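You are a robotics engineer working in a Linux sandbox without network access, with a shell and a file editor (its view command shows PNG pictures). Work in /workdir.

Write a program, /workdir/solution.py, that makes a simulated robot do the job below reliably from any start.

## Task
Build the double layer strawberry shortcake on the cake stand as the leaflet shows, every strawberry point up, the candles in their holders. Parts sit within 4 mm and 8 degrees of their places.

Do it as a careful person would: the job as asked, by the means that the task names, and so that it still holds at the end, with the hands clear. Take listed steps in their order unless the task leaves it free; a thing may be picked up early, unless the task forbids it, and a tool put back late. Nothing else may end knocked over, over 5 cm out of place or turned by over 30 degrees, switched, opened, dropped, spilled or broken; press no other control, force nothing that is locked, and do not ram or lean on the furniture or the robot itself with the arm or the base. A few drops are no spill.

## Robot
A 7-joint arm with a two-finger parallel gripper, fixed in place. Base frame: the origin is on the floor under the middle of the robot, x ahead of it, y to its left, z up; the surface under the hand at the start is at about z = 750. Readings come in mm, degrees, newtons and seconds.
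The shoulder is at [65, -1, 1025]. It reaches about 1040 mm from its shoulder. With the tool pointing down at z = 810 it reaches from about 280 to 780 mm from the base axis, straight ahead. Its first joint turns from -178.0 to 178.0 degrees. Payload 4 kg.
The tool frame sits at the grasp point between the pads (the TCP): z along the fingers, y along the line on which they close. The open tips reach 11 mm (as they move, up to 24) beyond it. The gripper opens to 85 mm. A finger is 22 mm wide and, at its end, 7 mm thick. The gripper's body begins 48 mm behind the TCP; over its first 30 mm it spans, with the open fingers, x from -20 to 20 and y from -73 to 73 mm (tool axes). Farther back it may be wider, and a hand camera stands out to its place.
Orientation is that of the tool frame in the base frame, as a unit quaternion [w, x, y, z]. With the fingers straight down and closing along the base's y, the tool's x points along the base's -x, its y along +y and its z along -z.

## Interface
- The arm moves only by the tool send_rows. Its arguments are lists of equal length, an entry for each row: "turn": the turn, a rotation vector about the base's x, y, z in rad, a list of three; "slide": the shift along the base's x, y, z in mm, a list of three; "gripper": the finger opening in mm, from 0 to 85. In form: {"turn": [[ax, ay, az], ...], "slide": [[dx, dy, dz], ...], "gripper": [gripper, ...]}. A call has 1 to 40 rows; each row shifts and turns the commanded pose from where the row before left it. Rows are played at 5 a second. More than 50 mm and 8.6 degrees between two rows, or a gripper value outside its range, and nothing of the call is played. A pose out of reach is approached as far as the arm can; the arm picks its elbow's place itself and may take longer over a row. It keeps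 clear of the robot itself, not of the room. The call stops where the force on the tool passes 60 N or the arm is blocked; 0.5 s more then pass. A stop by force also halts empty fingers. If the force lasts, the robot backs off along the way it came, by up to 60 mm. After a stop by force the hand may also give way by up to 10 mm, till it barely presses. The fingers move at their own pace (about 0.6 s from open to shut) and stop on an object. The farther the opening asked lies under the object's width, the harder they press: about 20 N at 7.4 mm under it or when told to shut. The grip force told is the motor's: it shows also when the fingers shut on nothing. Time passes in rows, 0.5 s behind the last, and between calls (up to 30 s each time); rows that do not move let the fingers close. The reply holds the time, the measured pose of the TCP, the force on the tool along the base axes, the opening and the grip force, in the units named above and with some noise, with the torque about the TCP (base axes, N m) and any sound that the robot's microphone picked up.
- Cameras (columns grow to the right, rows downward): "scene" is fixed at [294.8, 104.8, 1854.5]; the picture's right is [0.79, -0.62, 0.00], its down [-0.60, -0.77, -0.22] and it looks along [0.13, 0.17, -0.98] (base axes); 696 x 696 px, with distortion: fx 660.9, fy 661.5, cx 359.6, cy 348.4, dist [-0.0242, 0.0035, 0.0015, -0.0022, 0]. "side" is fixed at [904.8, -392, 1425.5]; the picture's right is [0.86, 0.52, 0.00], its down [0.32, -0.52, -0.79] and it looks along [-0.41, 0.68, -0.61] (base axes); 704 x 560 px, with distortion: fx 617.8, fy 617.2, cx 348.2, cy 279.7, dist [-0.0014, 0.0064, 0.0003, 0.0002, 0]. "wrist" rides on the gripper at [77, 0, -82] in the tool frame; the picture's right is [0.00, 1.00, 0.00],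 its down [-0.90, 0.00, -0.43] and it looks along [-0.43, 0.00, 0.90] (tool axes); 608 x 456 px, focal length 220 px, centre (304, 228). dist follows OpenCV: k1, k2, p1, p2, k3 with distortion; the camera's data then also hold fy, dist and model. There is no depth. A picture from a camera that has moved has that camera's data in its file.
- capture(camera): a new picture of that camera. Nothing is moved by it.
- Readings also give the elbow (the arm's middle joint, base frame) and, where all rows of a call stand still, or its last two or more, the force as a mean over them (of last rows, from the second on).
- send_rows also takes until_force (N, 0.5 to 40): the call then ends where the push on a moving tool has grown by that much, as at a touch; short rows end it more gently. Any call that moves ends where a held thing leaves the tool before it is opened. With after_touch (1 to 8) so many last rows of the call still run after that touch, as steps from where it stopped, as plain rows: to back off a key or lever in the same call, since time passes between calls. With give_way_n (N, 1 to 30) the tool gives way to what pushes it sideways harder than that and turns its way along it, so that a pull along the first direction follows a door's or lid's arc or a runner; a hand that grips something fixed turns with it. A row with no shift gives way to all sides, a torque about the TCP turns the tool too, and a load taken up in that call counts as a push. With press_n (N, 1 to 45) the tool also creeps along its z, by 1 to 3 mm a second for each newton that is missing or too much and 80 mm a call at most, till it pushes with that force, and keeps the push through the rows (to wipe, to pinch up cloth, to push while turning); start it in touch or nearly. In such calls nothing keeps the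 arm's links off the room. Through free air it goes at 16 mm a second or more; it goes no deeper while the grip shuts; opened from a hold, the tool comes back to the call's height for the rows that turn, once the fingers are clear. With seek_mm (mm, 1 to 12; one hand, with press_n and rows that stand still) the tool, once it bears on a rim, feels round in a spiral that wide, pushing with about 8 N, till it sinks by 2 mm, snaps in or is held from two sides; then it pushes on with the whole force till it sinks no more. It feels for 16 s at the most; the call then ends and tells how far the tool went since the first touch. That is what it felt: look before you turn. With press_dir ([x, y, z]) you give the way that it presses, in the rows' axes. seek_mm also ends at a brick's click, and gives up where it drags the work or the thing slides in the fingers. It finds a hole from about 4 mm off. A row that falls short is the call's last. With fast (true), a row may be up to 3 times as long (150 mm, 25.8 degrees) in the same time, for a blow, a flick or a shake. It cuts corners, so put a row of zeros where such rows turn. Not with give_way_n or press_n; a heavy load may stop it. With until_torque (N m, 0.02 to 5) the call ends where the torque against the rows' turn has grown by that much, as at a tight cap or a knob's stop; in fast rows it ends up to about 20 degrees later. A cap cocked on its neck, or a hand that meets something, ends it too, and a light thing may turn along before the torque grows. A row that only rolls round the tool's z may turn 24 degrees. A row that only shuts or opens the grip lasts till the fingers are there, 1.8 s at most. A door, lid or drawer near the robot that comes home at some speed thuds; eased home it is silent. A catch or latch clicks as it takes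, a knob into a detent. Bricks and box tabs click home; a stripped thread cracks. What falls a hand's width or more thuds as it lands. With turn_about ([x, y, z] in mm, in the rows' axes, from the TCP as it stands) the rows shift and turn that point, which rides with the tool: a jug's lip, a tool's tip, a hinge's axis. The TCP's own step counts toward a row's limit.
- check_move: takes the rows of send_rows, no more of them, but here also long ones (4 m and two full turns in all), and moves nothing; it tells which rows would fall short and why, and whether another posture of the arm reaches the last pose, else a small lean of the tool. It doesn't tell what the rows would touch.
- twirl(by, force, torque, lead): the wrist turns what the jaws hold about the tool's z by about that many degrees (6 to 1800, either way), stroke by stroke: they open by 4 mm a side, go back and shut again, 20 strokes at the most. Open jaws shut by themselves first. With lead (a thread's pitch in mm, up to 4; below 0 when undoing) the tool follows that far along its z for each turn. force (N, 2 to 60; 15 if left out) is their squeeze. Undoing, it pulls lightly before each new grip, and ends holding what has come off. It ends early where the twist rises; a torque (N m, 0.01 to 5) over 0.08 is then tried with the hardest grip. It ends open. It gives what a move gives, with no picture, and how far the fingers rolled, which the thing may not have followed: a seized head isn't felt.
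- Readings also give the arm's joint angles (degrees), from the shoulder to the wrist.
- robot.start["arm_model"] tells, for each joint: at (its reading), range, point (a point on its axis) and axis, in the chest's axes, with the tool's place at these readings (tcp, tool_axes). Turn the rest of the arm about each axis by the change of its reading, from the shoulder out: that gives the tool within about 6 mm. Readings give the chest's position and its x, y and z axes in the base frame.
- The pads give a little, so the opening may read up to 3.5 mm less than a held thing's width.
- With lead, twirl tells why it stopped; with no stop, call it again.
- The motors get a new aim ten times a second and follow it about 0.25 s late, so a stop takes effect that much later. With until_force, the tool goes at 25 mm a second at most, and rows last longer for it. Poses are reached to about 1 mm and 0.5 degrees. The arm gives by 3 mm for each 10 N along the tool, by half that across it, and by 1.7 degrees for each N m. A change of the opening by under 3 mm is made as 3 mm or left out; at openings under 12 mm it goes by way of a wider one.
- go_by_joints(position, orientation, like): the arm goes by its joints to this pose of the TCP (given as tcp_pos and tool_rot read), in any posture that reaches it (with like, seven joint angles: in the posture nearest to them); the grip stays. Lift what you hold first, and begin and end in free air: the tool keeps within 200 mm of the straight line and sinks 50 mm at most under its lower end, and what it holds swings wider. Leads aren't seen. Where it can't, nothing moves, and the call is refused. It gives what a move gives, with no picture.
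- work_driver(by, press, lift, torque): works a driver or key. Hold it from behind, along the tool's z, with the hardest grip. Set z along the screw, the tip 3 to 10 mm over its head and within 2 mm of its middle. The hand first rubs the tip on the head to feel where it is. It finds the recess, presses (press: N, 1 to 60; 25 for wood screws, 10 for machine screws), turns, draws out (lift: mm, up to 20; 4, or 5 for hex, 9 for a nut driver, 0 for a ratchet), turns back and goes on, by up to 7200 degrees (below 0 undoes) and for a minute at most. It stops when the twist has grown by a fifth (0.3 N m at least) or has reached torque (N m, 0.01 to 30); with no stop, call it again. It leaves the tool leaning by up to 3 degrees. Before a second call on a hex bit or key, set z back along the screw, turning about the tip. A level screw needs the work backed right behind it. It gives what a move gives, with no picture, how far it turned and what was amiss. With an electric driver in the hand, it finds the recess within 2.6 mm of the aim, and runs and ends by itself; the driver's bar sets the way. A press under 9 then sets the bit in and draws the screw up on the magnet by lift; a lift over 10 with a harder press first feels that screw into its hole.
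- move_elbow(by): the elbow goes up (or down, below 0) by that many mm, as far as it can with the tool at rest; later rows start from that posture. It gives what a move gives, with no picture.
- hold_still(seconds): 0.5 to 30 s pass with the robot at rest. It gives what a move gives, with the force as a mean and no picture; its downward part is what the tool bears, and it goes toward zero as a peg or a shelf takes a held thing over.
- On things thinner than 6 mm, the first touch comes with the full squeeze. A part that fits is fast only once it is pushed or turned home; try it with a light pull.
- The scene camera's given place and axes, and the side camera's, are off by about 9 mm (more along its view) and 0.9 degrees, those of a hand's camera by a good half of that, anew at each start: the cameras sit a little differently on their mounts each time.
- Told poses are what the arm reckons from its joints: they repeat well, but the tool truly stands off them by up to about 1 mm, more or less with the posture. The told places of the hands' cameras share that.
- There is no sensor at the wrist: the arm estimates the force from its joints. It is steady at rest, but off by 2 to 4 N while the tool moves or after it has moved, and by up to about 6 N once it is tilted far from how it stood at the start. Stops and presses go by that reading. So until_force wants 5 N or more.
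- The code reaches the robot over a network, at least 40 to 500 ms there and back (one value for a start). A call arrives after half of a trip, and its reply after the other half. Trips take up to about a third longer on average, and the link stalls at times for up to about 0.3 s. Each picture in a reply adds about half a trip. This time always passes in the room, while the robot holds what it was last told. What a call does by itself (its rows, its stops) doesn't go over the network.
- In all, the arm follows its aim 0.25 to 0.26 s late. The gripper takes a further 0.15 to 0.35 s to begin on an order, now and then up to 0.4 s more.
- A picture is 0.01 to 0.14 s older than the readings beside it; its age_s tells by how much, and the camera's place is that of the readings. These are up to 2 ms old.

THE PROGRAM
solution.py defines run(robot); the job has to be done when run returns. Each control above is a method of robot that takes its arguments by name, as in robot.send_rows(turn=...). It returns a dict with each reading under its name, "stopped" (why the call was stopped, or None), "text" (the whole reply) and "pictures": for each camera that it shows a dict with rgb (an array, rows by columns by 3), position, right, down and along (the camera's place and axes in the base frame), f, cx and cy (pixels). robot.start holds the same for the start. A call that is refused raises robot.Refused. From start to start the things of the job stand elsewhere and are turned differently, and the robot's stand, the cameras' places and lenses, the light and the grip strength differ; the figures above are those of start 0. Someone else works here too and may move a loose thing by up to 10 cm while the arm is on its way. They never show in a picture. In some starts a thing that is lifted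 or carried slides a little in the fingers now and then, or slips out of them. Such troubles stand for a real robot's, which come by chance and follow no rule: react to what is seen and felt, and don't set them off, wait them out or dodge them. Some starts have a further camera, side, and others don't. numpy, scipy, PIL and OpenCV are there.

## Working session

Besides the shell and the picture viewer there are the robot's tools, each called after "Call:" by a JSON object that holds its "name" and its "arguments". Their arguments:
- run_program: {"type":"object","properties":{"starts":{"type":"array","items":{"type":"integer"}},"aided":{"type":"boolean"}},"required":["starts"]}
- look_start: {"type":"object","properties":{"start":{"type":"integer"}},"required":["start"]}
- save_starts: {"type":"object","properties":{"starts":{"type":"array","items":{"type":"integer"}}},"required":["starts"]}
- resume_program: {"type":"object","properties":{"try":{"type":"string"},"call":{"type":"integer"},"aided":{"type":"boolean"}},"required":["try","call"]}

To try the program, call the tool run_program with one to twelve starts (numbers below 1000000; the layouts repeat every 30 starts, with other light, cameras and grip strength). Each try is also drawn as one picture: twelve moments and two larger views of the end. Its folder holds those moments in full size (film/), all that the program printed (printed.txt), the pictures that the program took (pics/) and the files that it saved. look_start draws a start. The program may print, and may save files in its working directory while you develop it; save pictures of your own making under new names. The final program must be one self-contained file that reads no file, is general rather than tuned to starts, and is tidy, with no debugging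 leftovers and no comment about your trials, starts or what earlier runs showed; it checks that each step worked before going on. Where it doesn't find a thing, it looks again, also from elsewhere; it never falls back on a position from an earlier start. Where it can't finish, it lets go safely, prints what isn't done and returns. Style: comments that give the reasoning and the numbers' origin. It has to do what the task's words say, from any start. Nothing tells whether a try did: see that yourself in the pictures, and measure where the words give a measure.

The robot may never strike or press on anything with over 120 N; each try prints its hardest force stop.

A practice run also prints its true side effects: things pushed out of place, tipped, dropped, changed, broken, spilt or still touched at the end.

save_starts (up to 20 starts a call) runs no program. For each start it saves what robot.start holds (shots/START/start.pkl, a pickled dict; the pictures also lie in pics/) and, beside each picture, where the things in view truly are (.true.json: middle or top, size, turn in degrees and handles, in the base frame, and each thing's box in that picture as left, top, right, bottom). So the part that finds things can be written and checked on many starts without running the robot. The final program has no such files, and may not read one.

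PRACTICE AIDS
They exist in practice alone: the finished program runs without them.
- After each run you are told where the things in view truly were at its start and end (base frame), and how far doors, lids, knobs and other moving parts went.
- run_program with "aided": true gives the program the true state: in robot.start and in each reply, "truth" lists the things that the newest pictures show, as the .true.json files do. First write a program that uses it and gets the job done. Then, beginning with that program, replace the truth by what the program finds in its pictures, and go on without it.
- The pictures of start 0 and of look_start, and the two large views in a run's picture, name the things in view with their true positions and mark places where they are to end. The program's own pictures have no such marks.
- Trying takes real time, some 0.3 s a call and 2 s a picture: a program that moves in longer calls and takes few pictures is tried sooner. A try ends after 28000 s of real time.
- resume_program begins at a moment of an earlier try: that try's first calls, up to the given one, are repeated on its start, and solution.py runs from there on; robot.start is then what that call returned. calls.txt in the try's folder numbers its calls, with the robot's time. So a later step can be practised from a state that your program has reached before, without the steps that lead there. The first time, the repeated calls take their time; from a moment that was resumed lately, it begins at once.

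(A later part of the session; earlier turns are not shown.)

View /workdir/view/m.png

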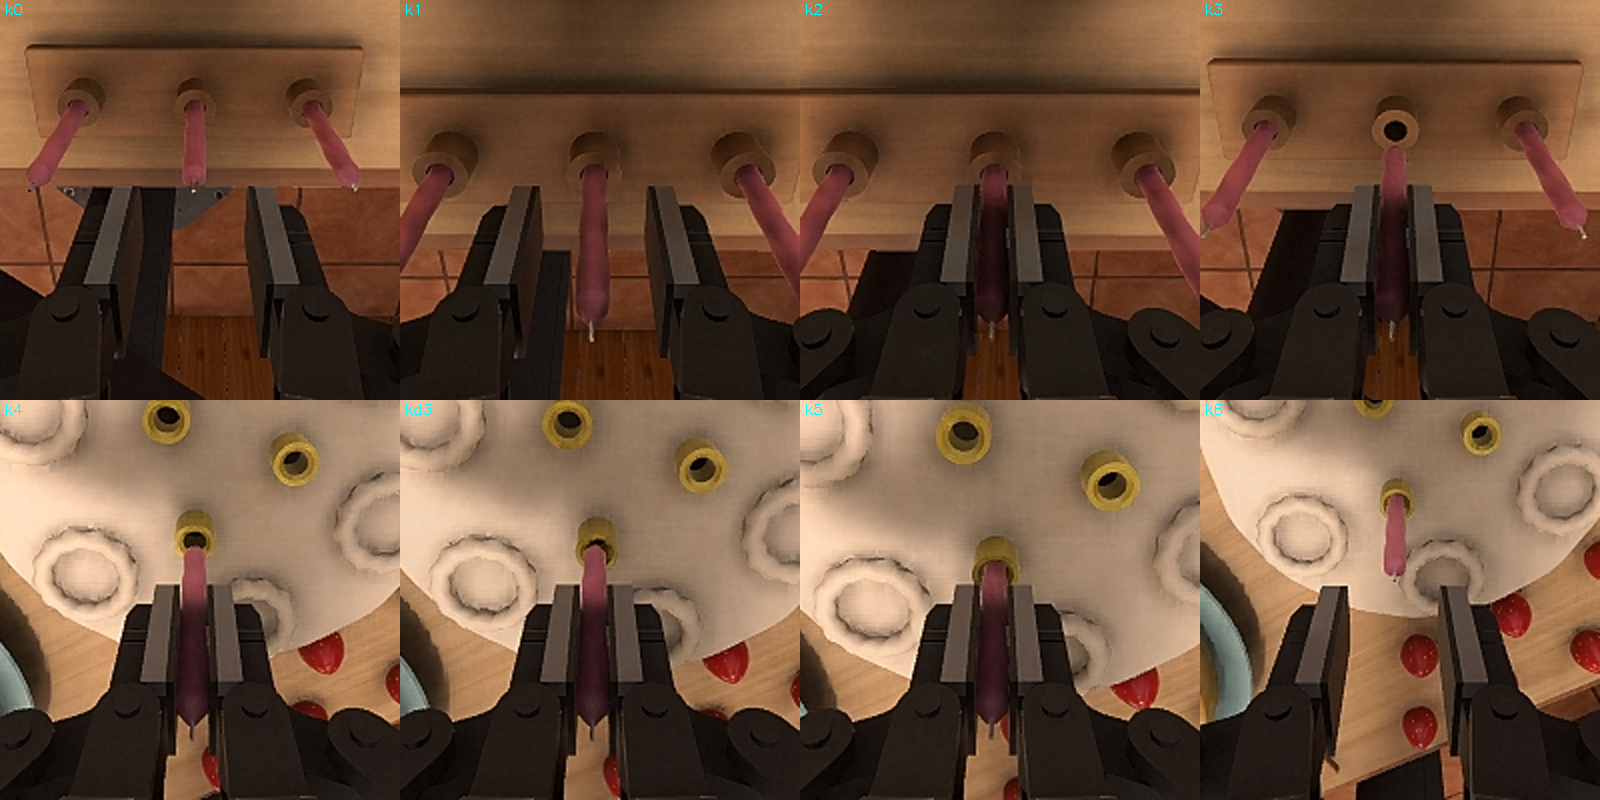

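```bash
mkdir -p /workdir/src && cd /workdir && cat > src/a1.py <<'EOF'
import numpy as np, cv2, pickle
from scipy.spatial.transform import Rotation
UP=np.array([0,0,1.]); CAM=np.array([77.,0,-82])
def flat(a,r=1.): a=np.radians(a); return np.array([r*np.cos(a),r*np.sin(a),0.])
def azim(v): return np.degrees(np.arctan2(v[1],v[0]))
def wrap(a,p=360.): return (a+p/2)%p-p/2
def at(p,z): return np.array([p[0],p[1],z],float)
def spin(axis,deg): return Rotation.from_rotvec(np.radians(deg)*np.asarray(axis,float)).as_matrix()
def pointing(az,lean=0.):
    h=flat(az); t=np.radians(lean); z=-np.cos(t)*UP+np.sin(t)*h; x=np.cos(t)*h+np.sin(t)*UP
    return np.column_stack([x,np.cross(z,x),z])
def tip_reach(w): return 24-57.15*(1-np.sqrt(1-((w/2-6)/57.15)**2))
def ease(n): return (1-np.cos(np.linspace(0,np.pi,n+1)[1:]))/2
def line(a,b,speed=200.,turn=38.):
    (p,R),(q,Q)=a,b; rv=Rotation.from_matrix(Q@R.T).as_rotvec()
    n=int(np.ceil(max(np.linalg.norm(q-p)/speed,np.degrees(np.linalg.norm(rv))/turn)*5*np.pi/2)); n=max(n,1)
    return [(p+(q-p)*s,Rotation.from_rotvec(rv*s).as_matrix()@R) for s in ease(n)]
def rolled(p,R,pivot,az,deg):
    Q=spin(flat(az-90),deg); return pivot+Q@(p-pivot),Q@R
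class Hand:
    def __init__(s,robot): s.robot=robot; s.state=robot.start; s.opening=85.; s.n=0
    @property
    def pos(s): return np.array(s.state['tcp_pos'],float)
    @property
    def rot(s): w,x,y,z=s.state['tool_rot']; return Rotation.from_quat([x,y,z,w]).as_matrix()
    def follow(s,poses,rest=1,**kw):
        poses=[(s.pos,s.rot)]+list(poses); poses+=[poses[-1]]*rest
        turn=[Rotation.from_matrix(b[1]@a[1].T).as_rotvec().tolist() for a,b in zip(poses,poses[1:])]
        slide=[(b[0]-a[0]).tolist() for a,b in zip(poses,poses[1:])]
        for i in range(0,len(turn),40):
            s.state=s.robot.send_rows(turn=turn[i:i+40],slide=slide[i:i+40],gripper=[s.opening]*len(turn[i:i+40]),**kw)
            if s.state['stopped']: print('  STOP',s.state['stopped']); return False
        if np.linalg.norm(s.pos-poses[-1][0])>4: print('  SHORT',s.pos,poses[-1][0],s.state['joint angles'])
        return True
    def move(s,p,R=None,speed=200.,**kw): return s.follow(line((s.pos,s.rot),(p,s.rot if R is None else R),speed),**kw)
    def travel(s,p,R,height,speed=200.):
        h=max(height,0); way=[(s.pos,s.rot)]
        if s.pos[2]<h-2: way.append((at(s.pos,h),s.rot))
        a0,a1=azim(np.cross(UP,s.rot[:,1])*-1),azim(np.cross(UP,R[:,1])*-1)
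        r0,r1=wrap(a0-azim(s.pos)),wrap(a1-azim(p)); top=at(p,max(h,p[2]))
        if abs(r1-r0)>140:
            mid=(way[-1][0]+top)/2; way.append((mid,pointing(azim(mid)+(r0+r1)/2)))
        way.append((top,R))
        if p[2]<h-1: way.append((p,R))
        return s.follow([x for a,b in zip(way,way[1:]) for x in line(a,b,speed)])
    def grip(s,g,rows=3): s.opening=float(g); s.follow([],rest=rows)
    def show(s,tag):
        l=s.state; print(f"{tag} t{l['time']:.0f}",l['tcp_pos'],'F',l['force'],'g',s.opening,'w',l['width'],'gf',l['grip_force'])
    def look(s,tag,cam='wrist'):
        r=s.robot.capture(camera=cam); s.n+=1; pic=dict(r['pictures'][cam]); pic['rgb']=None
        pickle.dump(dict(pic=pic,truth=r['truth'],state={k:v for k,v in s.state.items() if k not in('pictures','truth')},png=cv2.imencode('.png',r['pictures'][cam]['rgb'])[1]),open(f'{s.n:03d}_{tag}.pkl','wb'))
        return r['truth']
def find(T,n):
    t=[t for t in T if n in t['name']]; return t[0] if t else None
def over(H,c,z,height=205.,lean=10.,az=None,clear=930):
    R=pointing(azim(c) if az is None else az,lean); H.travel(at(c,z+height)-R@CAM,R,clear)
def near_az(az,p,period=180.): return azim(p)+wrap(az-azim(p),period)
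def brief(t): return None if t is None else (t['centre'],t['yaw'],t['tilt'])
def run(robot):
    H=Hand(robot); T=robot.start['truth']; S=np.array(find(T,'stand')['centre']); board=762.; kit=find(T,'stand')['yaw']
    R=pointing(azim(S),5); p=at(S,1130)-R@CAM-flat(azim(S),60)
    q=Rotation.from_matrix(R).as_quat(); H.state=robot.go_by_joints(position=p.tolist(),orientation=[q[3],*q[:3]],like=[azim(S),20,0,90,0,70,0]); H.show('over')
    T=H.look('survey'); berries=[np.array(t['centre']) for t in T if 'straw' in t['name']]
    berries.append(S+spin(UP,kit)@[360,-168,0]) if len(berries)<14 else 0
    if len(berries)<14: print('only',len(berries))
    B=np.array(find(T,'bottom')['centre']); U=np.array(find(T,'top')['centre'])
    G=np.mean([b for b in berries if (b-S)@flat(kit)<0],0)
    for da,lean,d in [(0,0,190),(0,28,180),(-80,20,170),(-80,-12,200),(80,-12,200),(80,20,170)]:
        R=pointing(azim(G)+da,lean); view=R@[-.25,0,.97]; H.travel(at(G,board+15)-view*(d+30)-R@CAM,R,880); H.look('cal')
    # bottom
    surf=board+66; over(H,S,board+62); T=H.look('stand'); 
    over(H,B,surf); T=H.look('bottom')
    for k in range(6):
        t=find(T,'bottom'); C=np.array(t['centre']); S=np.array(find(T,'stand')['centre']); surf=t['foot_top_z'][0]+38; dyaw=wrap(kit-t['yaw'],45); d=at(S-C,0)
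        print('bottom',brief(t),brief(find(T,'stand')))
        if np.linalg.norm(d)<1.5 and abs(dyaw)<1.1: break
        angs=t['yaw']+22.5+45*np.arange(8); far=np.linalg.norm(d)>30
        if far: a=angs[np.argmin(abs(wrap(angs-azim(d))))]
        else: a=min(angs,key=lambda a:abs((d-flat(a+dyaw,96)+flat(a,96))@flat(a+90)))
        p=at(C+flat(a,80),surf+2.5+23.8); az=near_az(a,p); R=pointing(az)
        H.opening=40.; H.travel(p+50*UP,R,915); H.look('peak'); H.move(p,speed=60); 
        for g in (25,22,19): H.grip(g,8)
        H.show('pinched')
        q=at(S+flat(a+dyaw,80),board+62.5+2.5+23.8); Q=pointing(az+dyaw)
        if far:
            H.move(p+9*UP,speed=20); H.show('nose up'); print(brief(find(H.look('nose'),'bottom')))
            H.move(at(q,p[2]+7),Q,speed=70); H.show('dragged'); print(brief(find(H.look('dragged'),'bottom')))
        else:
            H.move(p+5*UP,speed=20); H.move(q+5*UP,Q,speed=15)
        H.move(q+UP,Q,speed=20); H.show('down'); H.grip(40,5)
        over(H,S,board+62,clear=915); T=H.look('bottom_on')
    def berry(slot,az,base,clear,tag):
        b=berries.pop(0); R=pointing(near_az(az,slot)); H.opening=45.
        Rp=pointing(near_az(az,slot)-azim(slot)+azim(b))
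        for k in range(4):
            H.travel(at(b,board+32+70),Rp,clear); T=H.look('berry'); c=[t for t in T if 'straw' in t['name'] and t['centre'][2]<790]
            c=[t for t in c if min([np.linalg.norm(o-t['centre']) for o in berries]+[99])>10]
            if not c: print('BERRY NOT SEEN',b); break
            t=min(c,key=lambda t:np.linalg.norm(b-t['centre'])); e=np.linalg.norm(b-t['centre']); b=np.array(t['centre'])
            if e>3: print('MOVED',e,brief(t))
            if e<15: break
        H.move(at(b,board+32),speed=100); H.grip(25,4); H.move(at(b,board+32+25),speed=100); H.look('held')
        w=H.state['width'],H.state['grip_force']
        over(H,slot[3],base,clear=clear); T=H.look(tag+'_pre'); 
        c=[t for t in T if 'straw' in t['name']]; t=min(c,key=lambda t:np.linalg.norm(H.pos-t['centre']))
        inhand=np.round((t['centre']-H.pos)@H.rot,0)
        H.travel(at(slot,base+32+35),R,base+32+45); H.move(at(slot,base+32+.5),speed=50); F=H.state['force']; gf=H.state['grip_force']; H.grip(38,3)
        over(H,slot[3],base,clear=base+32+45); T=H.look(tag+'_post')
        c=[t for t in T if 'straw' in t['name']]; t=min(c,key=lambda t:np.linalg.norm(at(slot,base+15)-t['centre']))
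        print('berry',w,'inhand',inhand,'F',F[2],gf,'err',np.round(t['centre']-at(slot,base+15),1),t['tilt'])
        return T
    class Slot(list): pass
    t=find(T,'bottom'); C=np.array(t['centre']); yaw=t['yaw']; surf=t['foot_top_z'][0]+38
    for k in range(8):
        a=yaw+45*k; s=C+flat(a,76); T=berry([s[0],s[1],0,C],a+90,surf,910,'low')
    t=find(T,'bottom'); print('bottom',brief(t)); C=np.array(t['centre']); yaw=t['yaw']; peaks=t['foot_top_z'][1]
    # top
    H.opening=72.; over(H,U,board+66,height=170,lean=15); T=H.look('top'); t=find(T,'top'); U=np.array(t['centre']); print('top',brief(t))
    az=near_az(t['yaw']+30,U,120); R=pointing(az,12); dyaw=wrap(yaw-t['yaw'],45)
    p=at(U+flat(az,15),board+67+11*np.sin(np.radians(12)))-R[:,2]*tip_reach(53)
    H.move(p+40*UP,R); H.look('top_near'); H.move(p,speed=50); H.move(p)
    for g in (62.5,59.5,56.5,53.5,50.5,47.5): H.grip(g,8)
    H.show('pinched'); H.look('top_pinched')
    def rel(tag):
        t=find(H.look(tag),'top'); H.show(f"{tag} {brief(t)} {np.round((t['centre']-H.pos)@H.rot,0)}"); return t
    piv=at(U-flat(az,62),board+28); H.follow([(lambda a,b:(a+2*UP*min(1,4*s),b))(*rolled(p,R,piv,az,26*s)) for s in ease(18)]); rel('rolled')
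    q=at(C,0)+spin(UP,dyaw)@(p-at(U,0))+(peaks-board-28)*UP; Q=spin(UP,dyaw)@R; piv=at(C-flat(az+dyaw,86),peaks)
    q1,Q1=rolled(q,Q,piv,az+dyaw,26)
    H.move(at(H.pos,q1[2]+30),speed=60); rel('lifted'); H.move(q1+30*UP,Q1,speed=70); rel('carried'); H.move(q1+6*UP,speed=30)
    H.follow([(lambda a,b:(a+UP*(6-5*s),b))(*rolled(q,Q,piv,az+dyaw,26*(1-s))) for s in ease(18)]); t=rel('landed')
    for k in range(2):
        d=at(C-t['centre'],0); e=wrap(yaw-t['yaw'],15)
        if np.linalg.norm(d)<1.5 and abs(e)<1.1 or H.state['grip_force']<2: break
        p,R=H.pos,H.rot; q=at(C,0)+spin(UP,e)@(p-at(t['centre'],0)); Q=spin(UP,e)@R
        a=rolled(p+3*UP,R,piv,az+dyaw,4); b=rolled(q+3*UP,Q,piv,az+dyaw,4)
        H.follow(line((p,R),a,20,8)+line(a,b,15,8)+line(b,(q,Q),20,8)); t=rel('nudged')
    H.grip(70,10); surf=peaks+38; over(H,C,surf,clear=surf+60); T=H.look('top_on'); t=find(T,'top'); print('top',brief(t)); U=np.array(t['centre']); yaw=t['yaw']
    for k in range(6):
        a=yaw+60*k; s=U+flat(a,72); T=berry([s[0],s[1],0,U],a+90,surf,surf+80,'high')
    t=find(T,'top'); print('top',brief(t)); U=np.array(t['centre']); yaw=t['yaw']
    S0=np.array(find(robot.start['truth'],'stand')['centre'])
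    for k in range(3):
        K=S0+spin(UP,kit)@[50*(k-1),-185,0]; h=U+flat(yaw+90+120*k,27); R=pointing(azim(U)); H.opening=26.; clear=surf+80+60
        H.travel(at(K,board+65+50),R,clear); H.look('candle'); H.move(at(K,board+65),speed=80); H.move(at(K,board+65)); H.grip(4,5); H.look('candle_pinched'); H.move(at(K,board+65+30),speed=50); H.look('candle_held'); H.show('candle')
        z=surf+15+56
        H.travel(at(h,z+10),R,clear); H.move(at(h,z+8)); H.look('candle_over'); H.move(at(h,z-14),speed=15); H.show('in'); H.look('candle_in'); H.grip(20,3); H.move(at(h,z+50),speed=80); H.look('candle_left')
    over(H,U,surf,clear=surf+120); H.look('end')
EOF
cp src/a1.py solution.py
```

```text
(no output)
```

Call:
{"name": "run_program", "arguments": {"starts": [1], "aided": true}}

```text
start 1: the program ran to its end; ended at 582 s after 305 calls; force stops 0; side effects: none; picture: runs/018_start1/film.png
truly, at the start (base frame, mm): cake stand middle [544.0, 365.0, 777.0], turned -45.0 degrees; bottom sponge layer middle [361.0, 585.0, 825.0], turned -35.0 degrees; top sponge layer middle [763.0, 181.0, 816.0], turned -35.0 degrees; hulled strawberry middle [295.0, 349.0, 777.0], turned -45.0 degrees; hulled strawberry middle [316.0, 421.0, 777.0], turned 2.0 degrees; hulled strawberry middle [241.0, 397.0, 777.0], turned 49.0 degrees; hulled strawberry middle [265.0, 472.0, 777.0], turned 96.0 degrees; hulled strawberry middle [194.0, 452.0, 777.0], turned 143.0 degrees; hulled strawberry middle [210.0, 519.0, 777.0], turned -170.0 degrees; hulled strawberry middle [145.0, 505.0, 777.0], turned -123.0 degrees; hulled strawberry middle [526.0, 114.0, 777.0], turned -76.0 degrees; hulled strawberry middle [596.0, 133.0, 777.0], turned -29.0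 degrees; hulled strawberry middle [581.0, 67.0, 777.0], turned 18.0 degrees; hulled strawberry middle [646.0, 81.0, 777.0], turned 65.0 degrees; hulled strawberry middle [630.0, 14.0, 777.0], turned 112.0 degrees; hulled strawberry middle [701.0, 34.0, 777.0], turned 159.0 degrees
truly, at the end (base frame, mm): cake stand middle [544.0, 365.0, 777.0], turned -45.0 degrees; bottom sponge layer middle [544.0, 366.0, 821.0], turned -45.0 degrees; top sponge layer middle [544.0, 367.0, 883.0], turned -44.0 degrees; hulled strawberry middle [598.0, 313.0, 840.0], turned -67.0 degrees; hulled strawberry middle [620.0, 367.0, 840.0], turned -20.0 degrees; hulled strawberry middle [599.0, 420.0, 840.0], turned 26.0 degrees; hulled strawberry middle [545.0, 442.0, 840.0], turned 75.0 degrees; hulled strawberry middle [490.0, 420.0, 840.0], turned 117.0 degrees; hulled strawberry middle [469.0, 365.0, 840.0], turned 161.0 degrees; hulled strawberry middle [491.0, 313.0, 840.0], turned -164.0 degrees; hulled strawberry middle [545.0, 290.0, 840.0], turned -60.0 degrees; hulled strawberry middle [597.0, 317.0, 911.0], turned -14.0 degrees; hulled strawberry middle [614.0, 386.0, 911.0], turned 44.0 degrees; hulled strawberry middle [562.0, 437.0, 911.0], turned 95.0 degrees; hulled strawberry middle [492.0, 416.0, 911.0], turned 151.0 degrees; hulled strawberry middle [475.0, 347.0, 911.0], turned -168.0 degrees
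[ 0. -0. 16.] F -0.4 4.6 err [0.3 0.3 1. ] 0
berry (26.4, 3.2) inhand [ 1.  0. 16.] F 0.0 2.6 err [1. 0. 1.] 0
berry (26.9, 3.9) inhand [ 0.  0. 17.] F 0.1 3.4 err [-0.3  0.3  1. ] 0
berry (26.9, 3.5) inhand [-1. -0. 18.] F 3.2 3.5 err [ 0. -1.  1.] 0
berry (27.1, 4.2) inhand [ 0. -0. 17.] F 1.8 3.4 err [ 0.7 -0.3  1. ] 0
berry (26.9, 6.0) inhand [ 1. -0. 17.] F 0.7 5.3 err [0. 0. 1.] 0
bottom ([544.0, 366.0, 821.0], -45.0, 0)
top ([763.0, 181.0, 816.0], -35.0, 0)
pinched t316 [773.1, 180.2, 852.1] F [2.6, -2.1, 0.4] g 47.5 w 49.2 gf 8.1
rolled ([747.0, 182.0, 840.0], -36.0, 25) [-18.   1.  34.] t321 [740.8, 183.3, 877.6] F [1.4, -0.6, -4.4] g 47.5 w 49.2 gf 7.1
lifted ([747.0, 182.0, 947.0], -36.0, 26) [-18.   1.  34.] t325 [740.4, 183.2, 984.5] F [0.0, -1.3, -7.1] g 47.5 w 49.2 gf 7.3
carried ([525.0, 370.0, 946.0], -45.0, 26) [-18.   1.  34.] t332 [518.4, 372.3, 983.9] F [2.1, -2.1, -4.2] g 47.5 w 49.2 gf 7.1
landed ([543.0, 365.0, 883.0], -42.0, 0) [-19.   1.  35.] t339 [553.6, 362.8, 921.4] F [-0.3, -1.7, 2.6] g 47.5 w 49.2 gf 8.1
nudged ([544.0, 365.0, 882.0], -41.0, 0) [-19.   2.  36.] t343 [554.8, 363.6, 921.6] F [-0.8, -1.5, -2.3] g 47.5 w 49.2 gf 7.8
nudged ([544.0, 366.0, 883.0], -44.0, 0) [-19.   2.  36.] t346 [554.8, 363.7, 921.7] F [-1.0, -1.3, 3.2] g 47.5 w 49.2 gf 7.8
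top ([544.0, 366.0, 883.0], -44.0, 0)
berry (27.1, 5.6) inhand [ 1. -0. 17.] F 0.3 4.8 err [0.2 0.  1. ] 0
berry (27.1, 4.4) inhand [-1. -0. 17.] F 1.0 4.3 err [ 0.8 -0.8  1. ] 0
berry (26.4, 5.6) inhand [ 0. -0. 17.] F 4.9 4.9 err [0.6 1.1 1. ] 0
berry (26.4, 3.3) inhand [-1.  0. 17.] F 0.5 3.6 err [-0.2 -0.   1. ] 0
berry (27.1, 4.8) inhand [-1.  0. 17.] F 2.2 4.6 err [0.2 0.8 1. ] 1
BERRY NOT SEEN [679.76450199  -8.35238047 777.        ]
  SHORT [679.7  -6.4 797.5] [679.76450199  -8.35238047 794.        ] [13.9, 58.2, 32.7, 65.2, -30.4, 64.7, -25.1]
  SHORT [680.   -9.  794.3] [679.7  -6.4 797.5] [13.7, 58.4, 32.6, 65.2, -30.5, 64.3, -24.8]
berry (24.7, 0.1) inhand [-23. -22.  92.] F 0.4 0.0 err [-51.6  50.9   1. ] 0
top ([544.0, 367.0, 883.0], -44.0, 0)
candle t518 [377.5, 269.5, 857.0] F [0.5, -1.2, -4.3] g 4.0 w 7.9 gf 11.4
in t527 [563.3, 386.6, 952.1] F [2.9, 0.4, -0.8] g 4.0 w 7.9 gf 11.8
candle t542 [412.6, 234.4, 856.9] F [2.6, -0.8, -3.0] g 4.0 w 7.7 gf 9.5
in t552 [517.9, 373.3, 952.1] F [2.1, -0.6, 1.8] g 4.0 w 7.7 gf 10.0
candle t566 [448.1, 199.2, 857.8] F [0.6, -1.9, -2.7] g 4.0 w 7.9 gf 9.9
in t575 [551.8, 341.0, 952.1] F [1.0, -0.7, 0.1] g 4.0 w 7.9 gf 10.1
```

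```bash
cd /workdir && head -42 runs/018_start1/printed.txt | cut -c1-200; ls runs/018_start1 | tr '\n' ' '
```

```text
over t7 [436.5, 293.3, 1041.1] F [0.2, 1.4, -0.4] g 85.0 w 85.2 gf 0.1
bottom ([361.0, 585.0, 825.0], -35.0, 0) ([544.0, 365.0, 777.0], -45.0, 0)
pinched t55 [404.3, 517.7, 854.0] F [0.9, -1.5, 1.8] g 19.0 w 21.6 gf 6.7
nose up t56 [404.1, 518.0, 862.8] F [-2.3, -2.1, -4.7] g 19.0 w 21.1 gf 5.8
([361.0, 585.0, 829.0], -35.0, 4)
dragged t64 [574.7, 291.2, 861.4] F [-0.8, 0.5, -4.2] g 19.0 w 21.1 gf 5.8
([541.0, 363.0, 827.0], -42.0, 3)
down t66 [574.6, 290.0, 852.2] F [0.5, -2.0, -0.9] g 19.0 w 21.1 gf 5.4
bottom ([540.0, 364.0, 821.0], -42.0, 0) ([544.0, 365.0, 777.0], -45.0, 0)
pinched t87 [505.8, 436.3, 851.3] F [-0.9, -1.1, 2.4] g 19.0 w 20.9 gf 8.4
down t91 [513.3, 439.4, 852.4] F [0.3, -0.2, -4.3] g 19.0 w 20.9 gf 7.3
bottom ([544.0, 366.0, 821.0], -45.0, 0) ([544.0, 365.0, 777.0], -45.0, 0)
berry (27.1, 3.5) inhand [ 1.  0. 17.] F 1.4 3.9 err [0.3 0.7 1. ] 0
berry (26.9, 5.8) inhand [ 0.  0. 16.] F 0.5 4.7 err [0. 1. 1.] 0
berry (26.9, 4.4) inhand [ 0. -0. 16.] F -0.4 4.6 err [0.3 0.3 1. ] 0
berry (26.4, 3.2) inhand [ 1.  0. 16.] F 0.0 2.6 err [1. 0. 1.] 0
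berry (26.9, 3.9) inhand [ 0.  0. 17.] F 0.1 3.4 err [-0.3  0.3  1. ] 0
berry (26.9, 3.5) inhand [-1. -0. 18.] F 3.2 3.5 err [ 0. -1.  1.] 0
berry (27.1, 4.2) inhand [ 0. -0. 17.] F 1.8 3.4 err [ 0.7 -0.3  1. ] 0
berry (26.9, 6.0) inhand [ 1. -0. 17.] F 0.7 5.3 err [0. 0. 1.] 0
bottom ([544.0, 366.0, 821.0], -45.0, 0)
top ([763.0, 181.0, 816.0], -35.0, 0)
pinched t316 [773.1, 180.2, 852.1] F [2.6, -2.1, 0.4] g 47.5 w 49.2 gf 8.1
rolled ([747.0, 182.0, 840.0], -36.0, 25) [-18.   1.  34.] t321 [740.8, 183.3, 877.6] F [1.4, -0.6, -4.4] g 47.5 w 49.2 gf 7.1
lifted ([747.0, 182.0, 947.0], -36.0, 26) [-18.   1.  34.] t325 [740.4, 183.2, 984.5] F [0.0, -1.3, -7.1] g 47.5 w 49.2 gf 7.3
carried ([525.0, 370.0, 946.0], -45.0, 26) [-18.   1.  34.] t332 [518.4, 372.3, 983.9] F [2.1, -2.1, -4.2] g 47.5 w 49.2 gf 7.1
landed ([543.0, 365.0, 883.0], -42.0, 0) [-19.   1.  35.] t339 [553.6, 362.8, 921.4] F [-0.3, -1.7, 2.6] g 47.5 w 49.2 gf 8.1
nudged ([544.0, 365.0, 882.0], -41.0, 0) [-19.   2.  36.] t343 [554.8, 363.6, 921.6] F [-0.8, -1.5, -2.3] g 47.5 w 49.2 gf 7.8
nudged ([544.0, 366.0, 883.0], -44.0, 0) [-19.   2.  36.] t346 [554.8, 363.7, 921.7] F [-1.0, -1.3, 3.2] g 47.5 w 49.2 gf 7.8
top ([544.0, 366.0, 883.0], -44.0, 0)
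berry (27.1, 5.6) inhand [ 1. -0. 17.] F 0.3 4.8 err [0.2 0.  1. ] 0
berry (27.1, 4.4) inhand [-1. -0. 17.] F 1.0 4.3 err [ 0.8 -0.8  1. ] 0
berry (26.4, 5.6) inhand [ 0. -0. 17.] F 4.9 4.9 err [0.6 1.1 1. ] 0
berry (26.4, 3.3) inhand [-1.  0. 17.] F 0.5 3.6 err [-0.2 -0.   1. ] 0
berry (27.1, 4.8) inhand [-1.  0. 17.] F 2.2 4.6 err [0.2 0.8 1. ] 1
BERRY NOT SEEN [679.76450199  -8.35238047 777.        ]
  SHORT [679.7  -6.4 797.5] [679.76450199  -8.35238047 794.        ] [13.9, 58.2, 32.7, 65.2, -30.4, 64.7, -25.1]
  SHORT [680.   -9.  794.3] [679.7  -6.4 797.5] [13.7, 58.4, 32.6, 65.2, -30.5, 64.3, -24.8]
berry (24.7, 0.1) inhand [-23. -22.  92.] F 0.4 0.0 err [-51.6  50.9   1. ] 0
top ([544.0, 367.0, 883.0], -44.0, 0)
candle t518 [377.5, 269.5, 857.0] F [0.5, -1.2, -4.3] g 4.0 w 7.9 gf 11.4
in t527 [563.3, 386.6, 952.1] F [2.9, 0.4, -0.8] g 4.0 w 7.9 gf 11.8
001_survey.pkl 002_cal.pkl 003_cal.pkl 004_cal.pkl 005_cal.pkl 006_cal.pkl 007_cal.pkl 008_stand.pkl 009_bottom.pkl 010_peak.pkl 011_nose.pkl 012_dragged.pkl 013_bottom_on.pkl 014_peak.pkl 015_bottom_on.pkl 016_berry.pkl 017_held.pkl 018_low_pre.pkl 019_low_post.pkl 020_berry.pkl 021_held.pkl 022_low_pre.pkl 023_low_post.pkl 024_berry.pkl 025_held.pkl 026_low_pre.pkl 027_low_post.pkl 028_berry.pkl 029_held.pkl 030_low_pre.pkl 031_low_post.pkl 032_berry.pkl 033_held.pkl 034_low_pre.pkl 035_low_post.pkl 036_berry.pkl 037_held.pkl 038_low_pre.pkl 039_low_post.pkl 040_berry.pkl 041_held.pkl 042_low_pre.pkl 043_low_post.pkl 044_berry.pkl 045_held.pkl 046_low_pre.pkl 047_low_post.pkl 048_top.pkl 049_top_near.pkl 050_top_pinched.pkl 051_rolled.pkl 052_lifted.pkl 053_carried.pkl 054_landed.pkl 055_nudged.pkl 056_nudged.pkl 057_top_on.pkl 058_berry.pkl 059_held.pkl 060_high_pre.pkl 061_high_post.pkl 062_berry.pkl 063_held.pkl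 064_high_pre.pkl 065_high_post.pkl 066_berry.pkl 067_held.pkl 068_high_pre.pkl 069_high_post.pkl 070_berry.pkl 071_held.pkl 072_high_pre.pkl 073_high_post.pkl 074_berry.pkl 075_held.pkl 076_high_pre.pkl 077_high_post.pkl 078_berry.pkl 079_held.pkl 080_high_pre.pkl 081_high_post.pkl 082_candle.pkl 083_candle_pinched.pkl 084_candle_held.pkl 085_candle_over.pkl 086_candle_in.pkl 087_candle_left.pkl 088_candle.pkl 089_candle_pinched.pkl 090_candle_held.pkl 091_candle_over.pkl 092_candle_in.pkl 093_candle_left.pkl 094_candle.pkl 095_candle_pinched.pkl 096_candle_held.pkl 097_candle_over.pkl 098_candle_in.pkl 099_candle_left.pkl 100_end.pkl calls.txt film film.png pics printed.txt solution.py 
```

View /workdir/runs/018_start1/film.png

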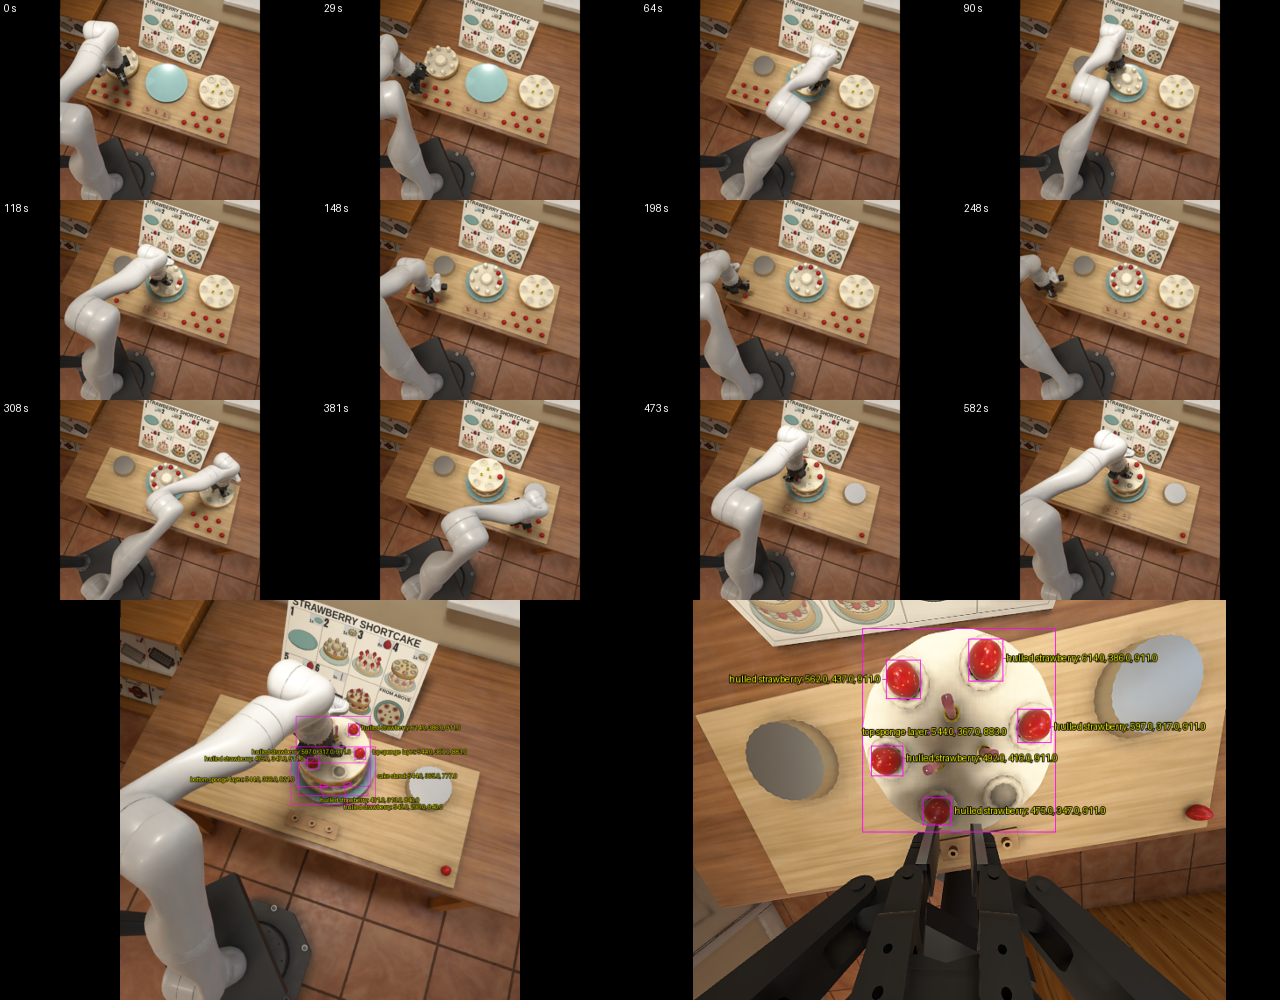

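```bash
cd /workdir && sed -i 's/@\[360,-168,0\]/@[381,-185,0]/; s/^import numpy as np, cv2, pickle/import numpy as np, cv2, pickle\ndef print(*a): open("log.txt","a").write(" ".join(str(x) for x in a)+"\\n")/' src/a1.py && head -3 src/a1.py && cp src/a1.py solution.py
```

```text
import numpy as np, cv2, pickle
def print(*a): open("log.txt","a").write(" ".join(str(x) for x in a)+"\n")
from scipy.spatial.transform import Rotation
```

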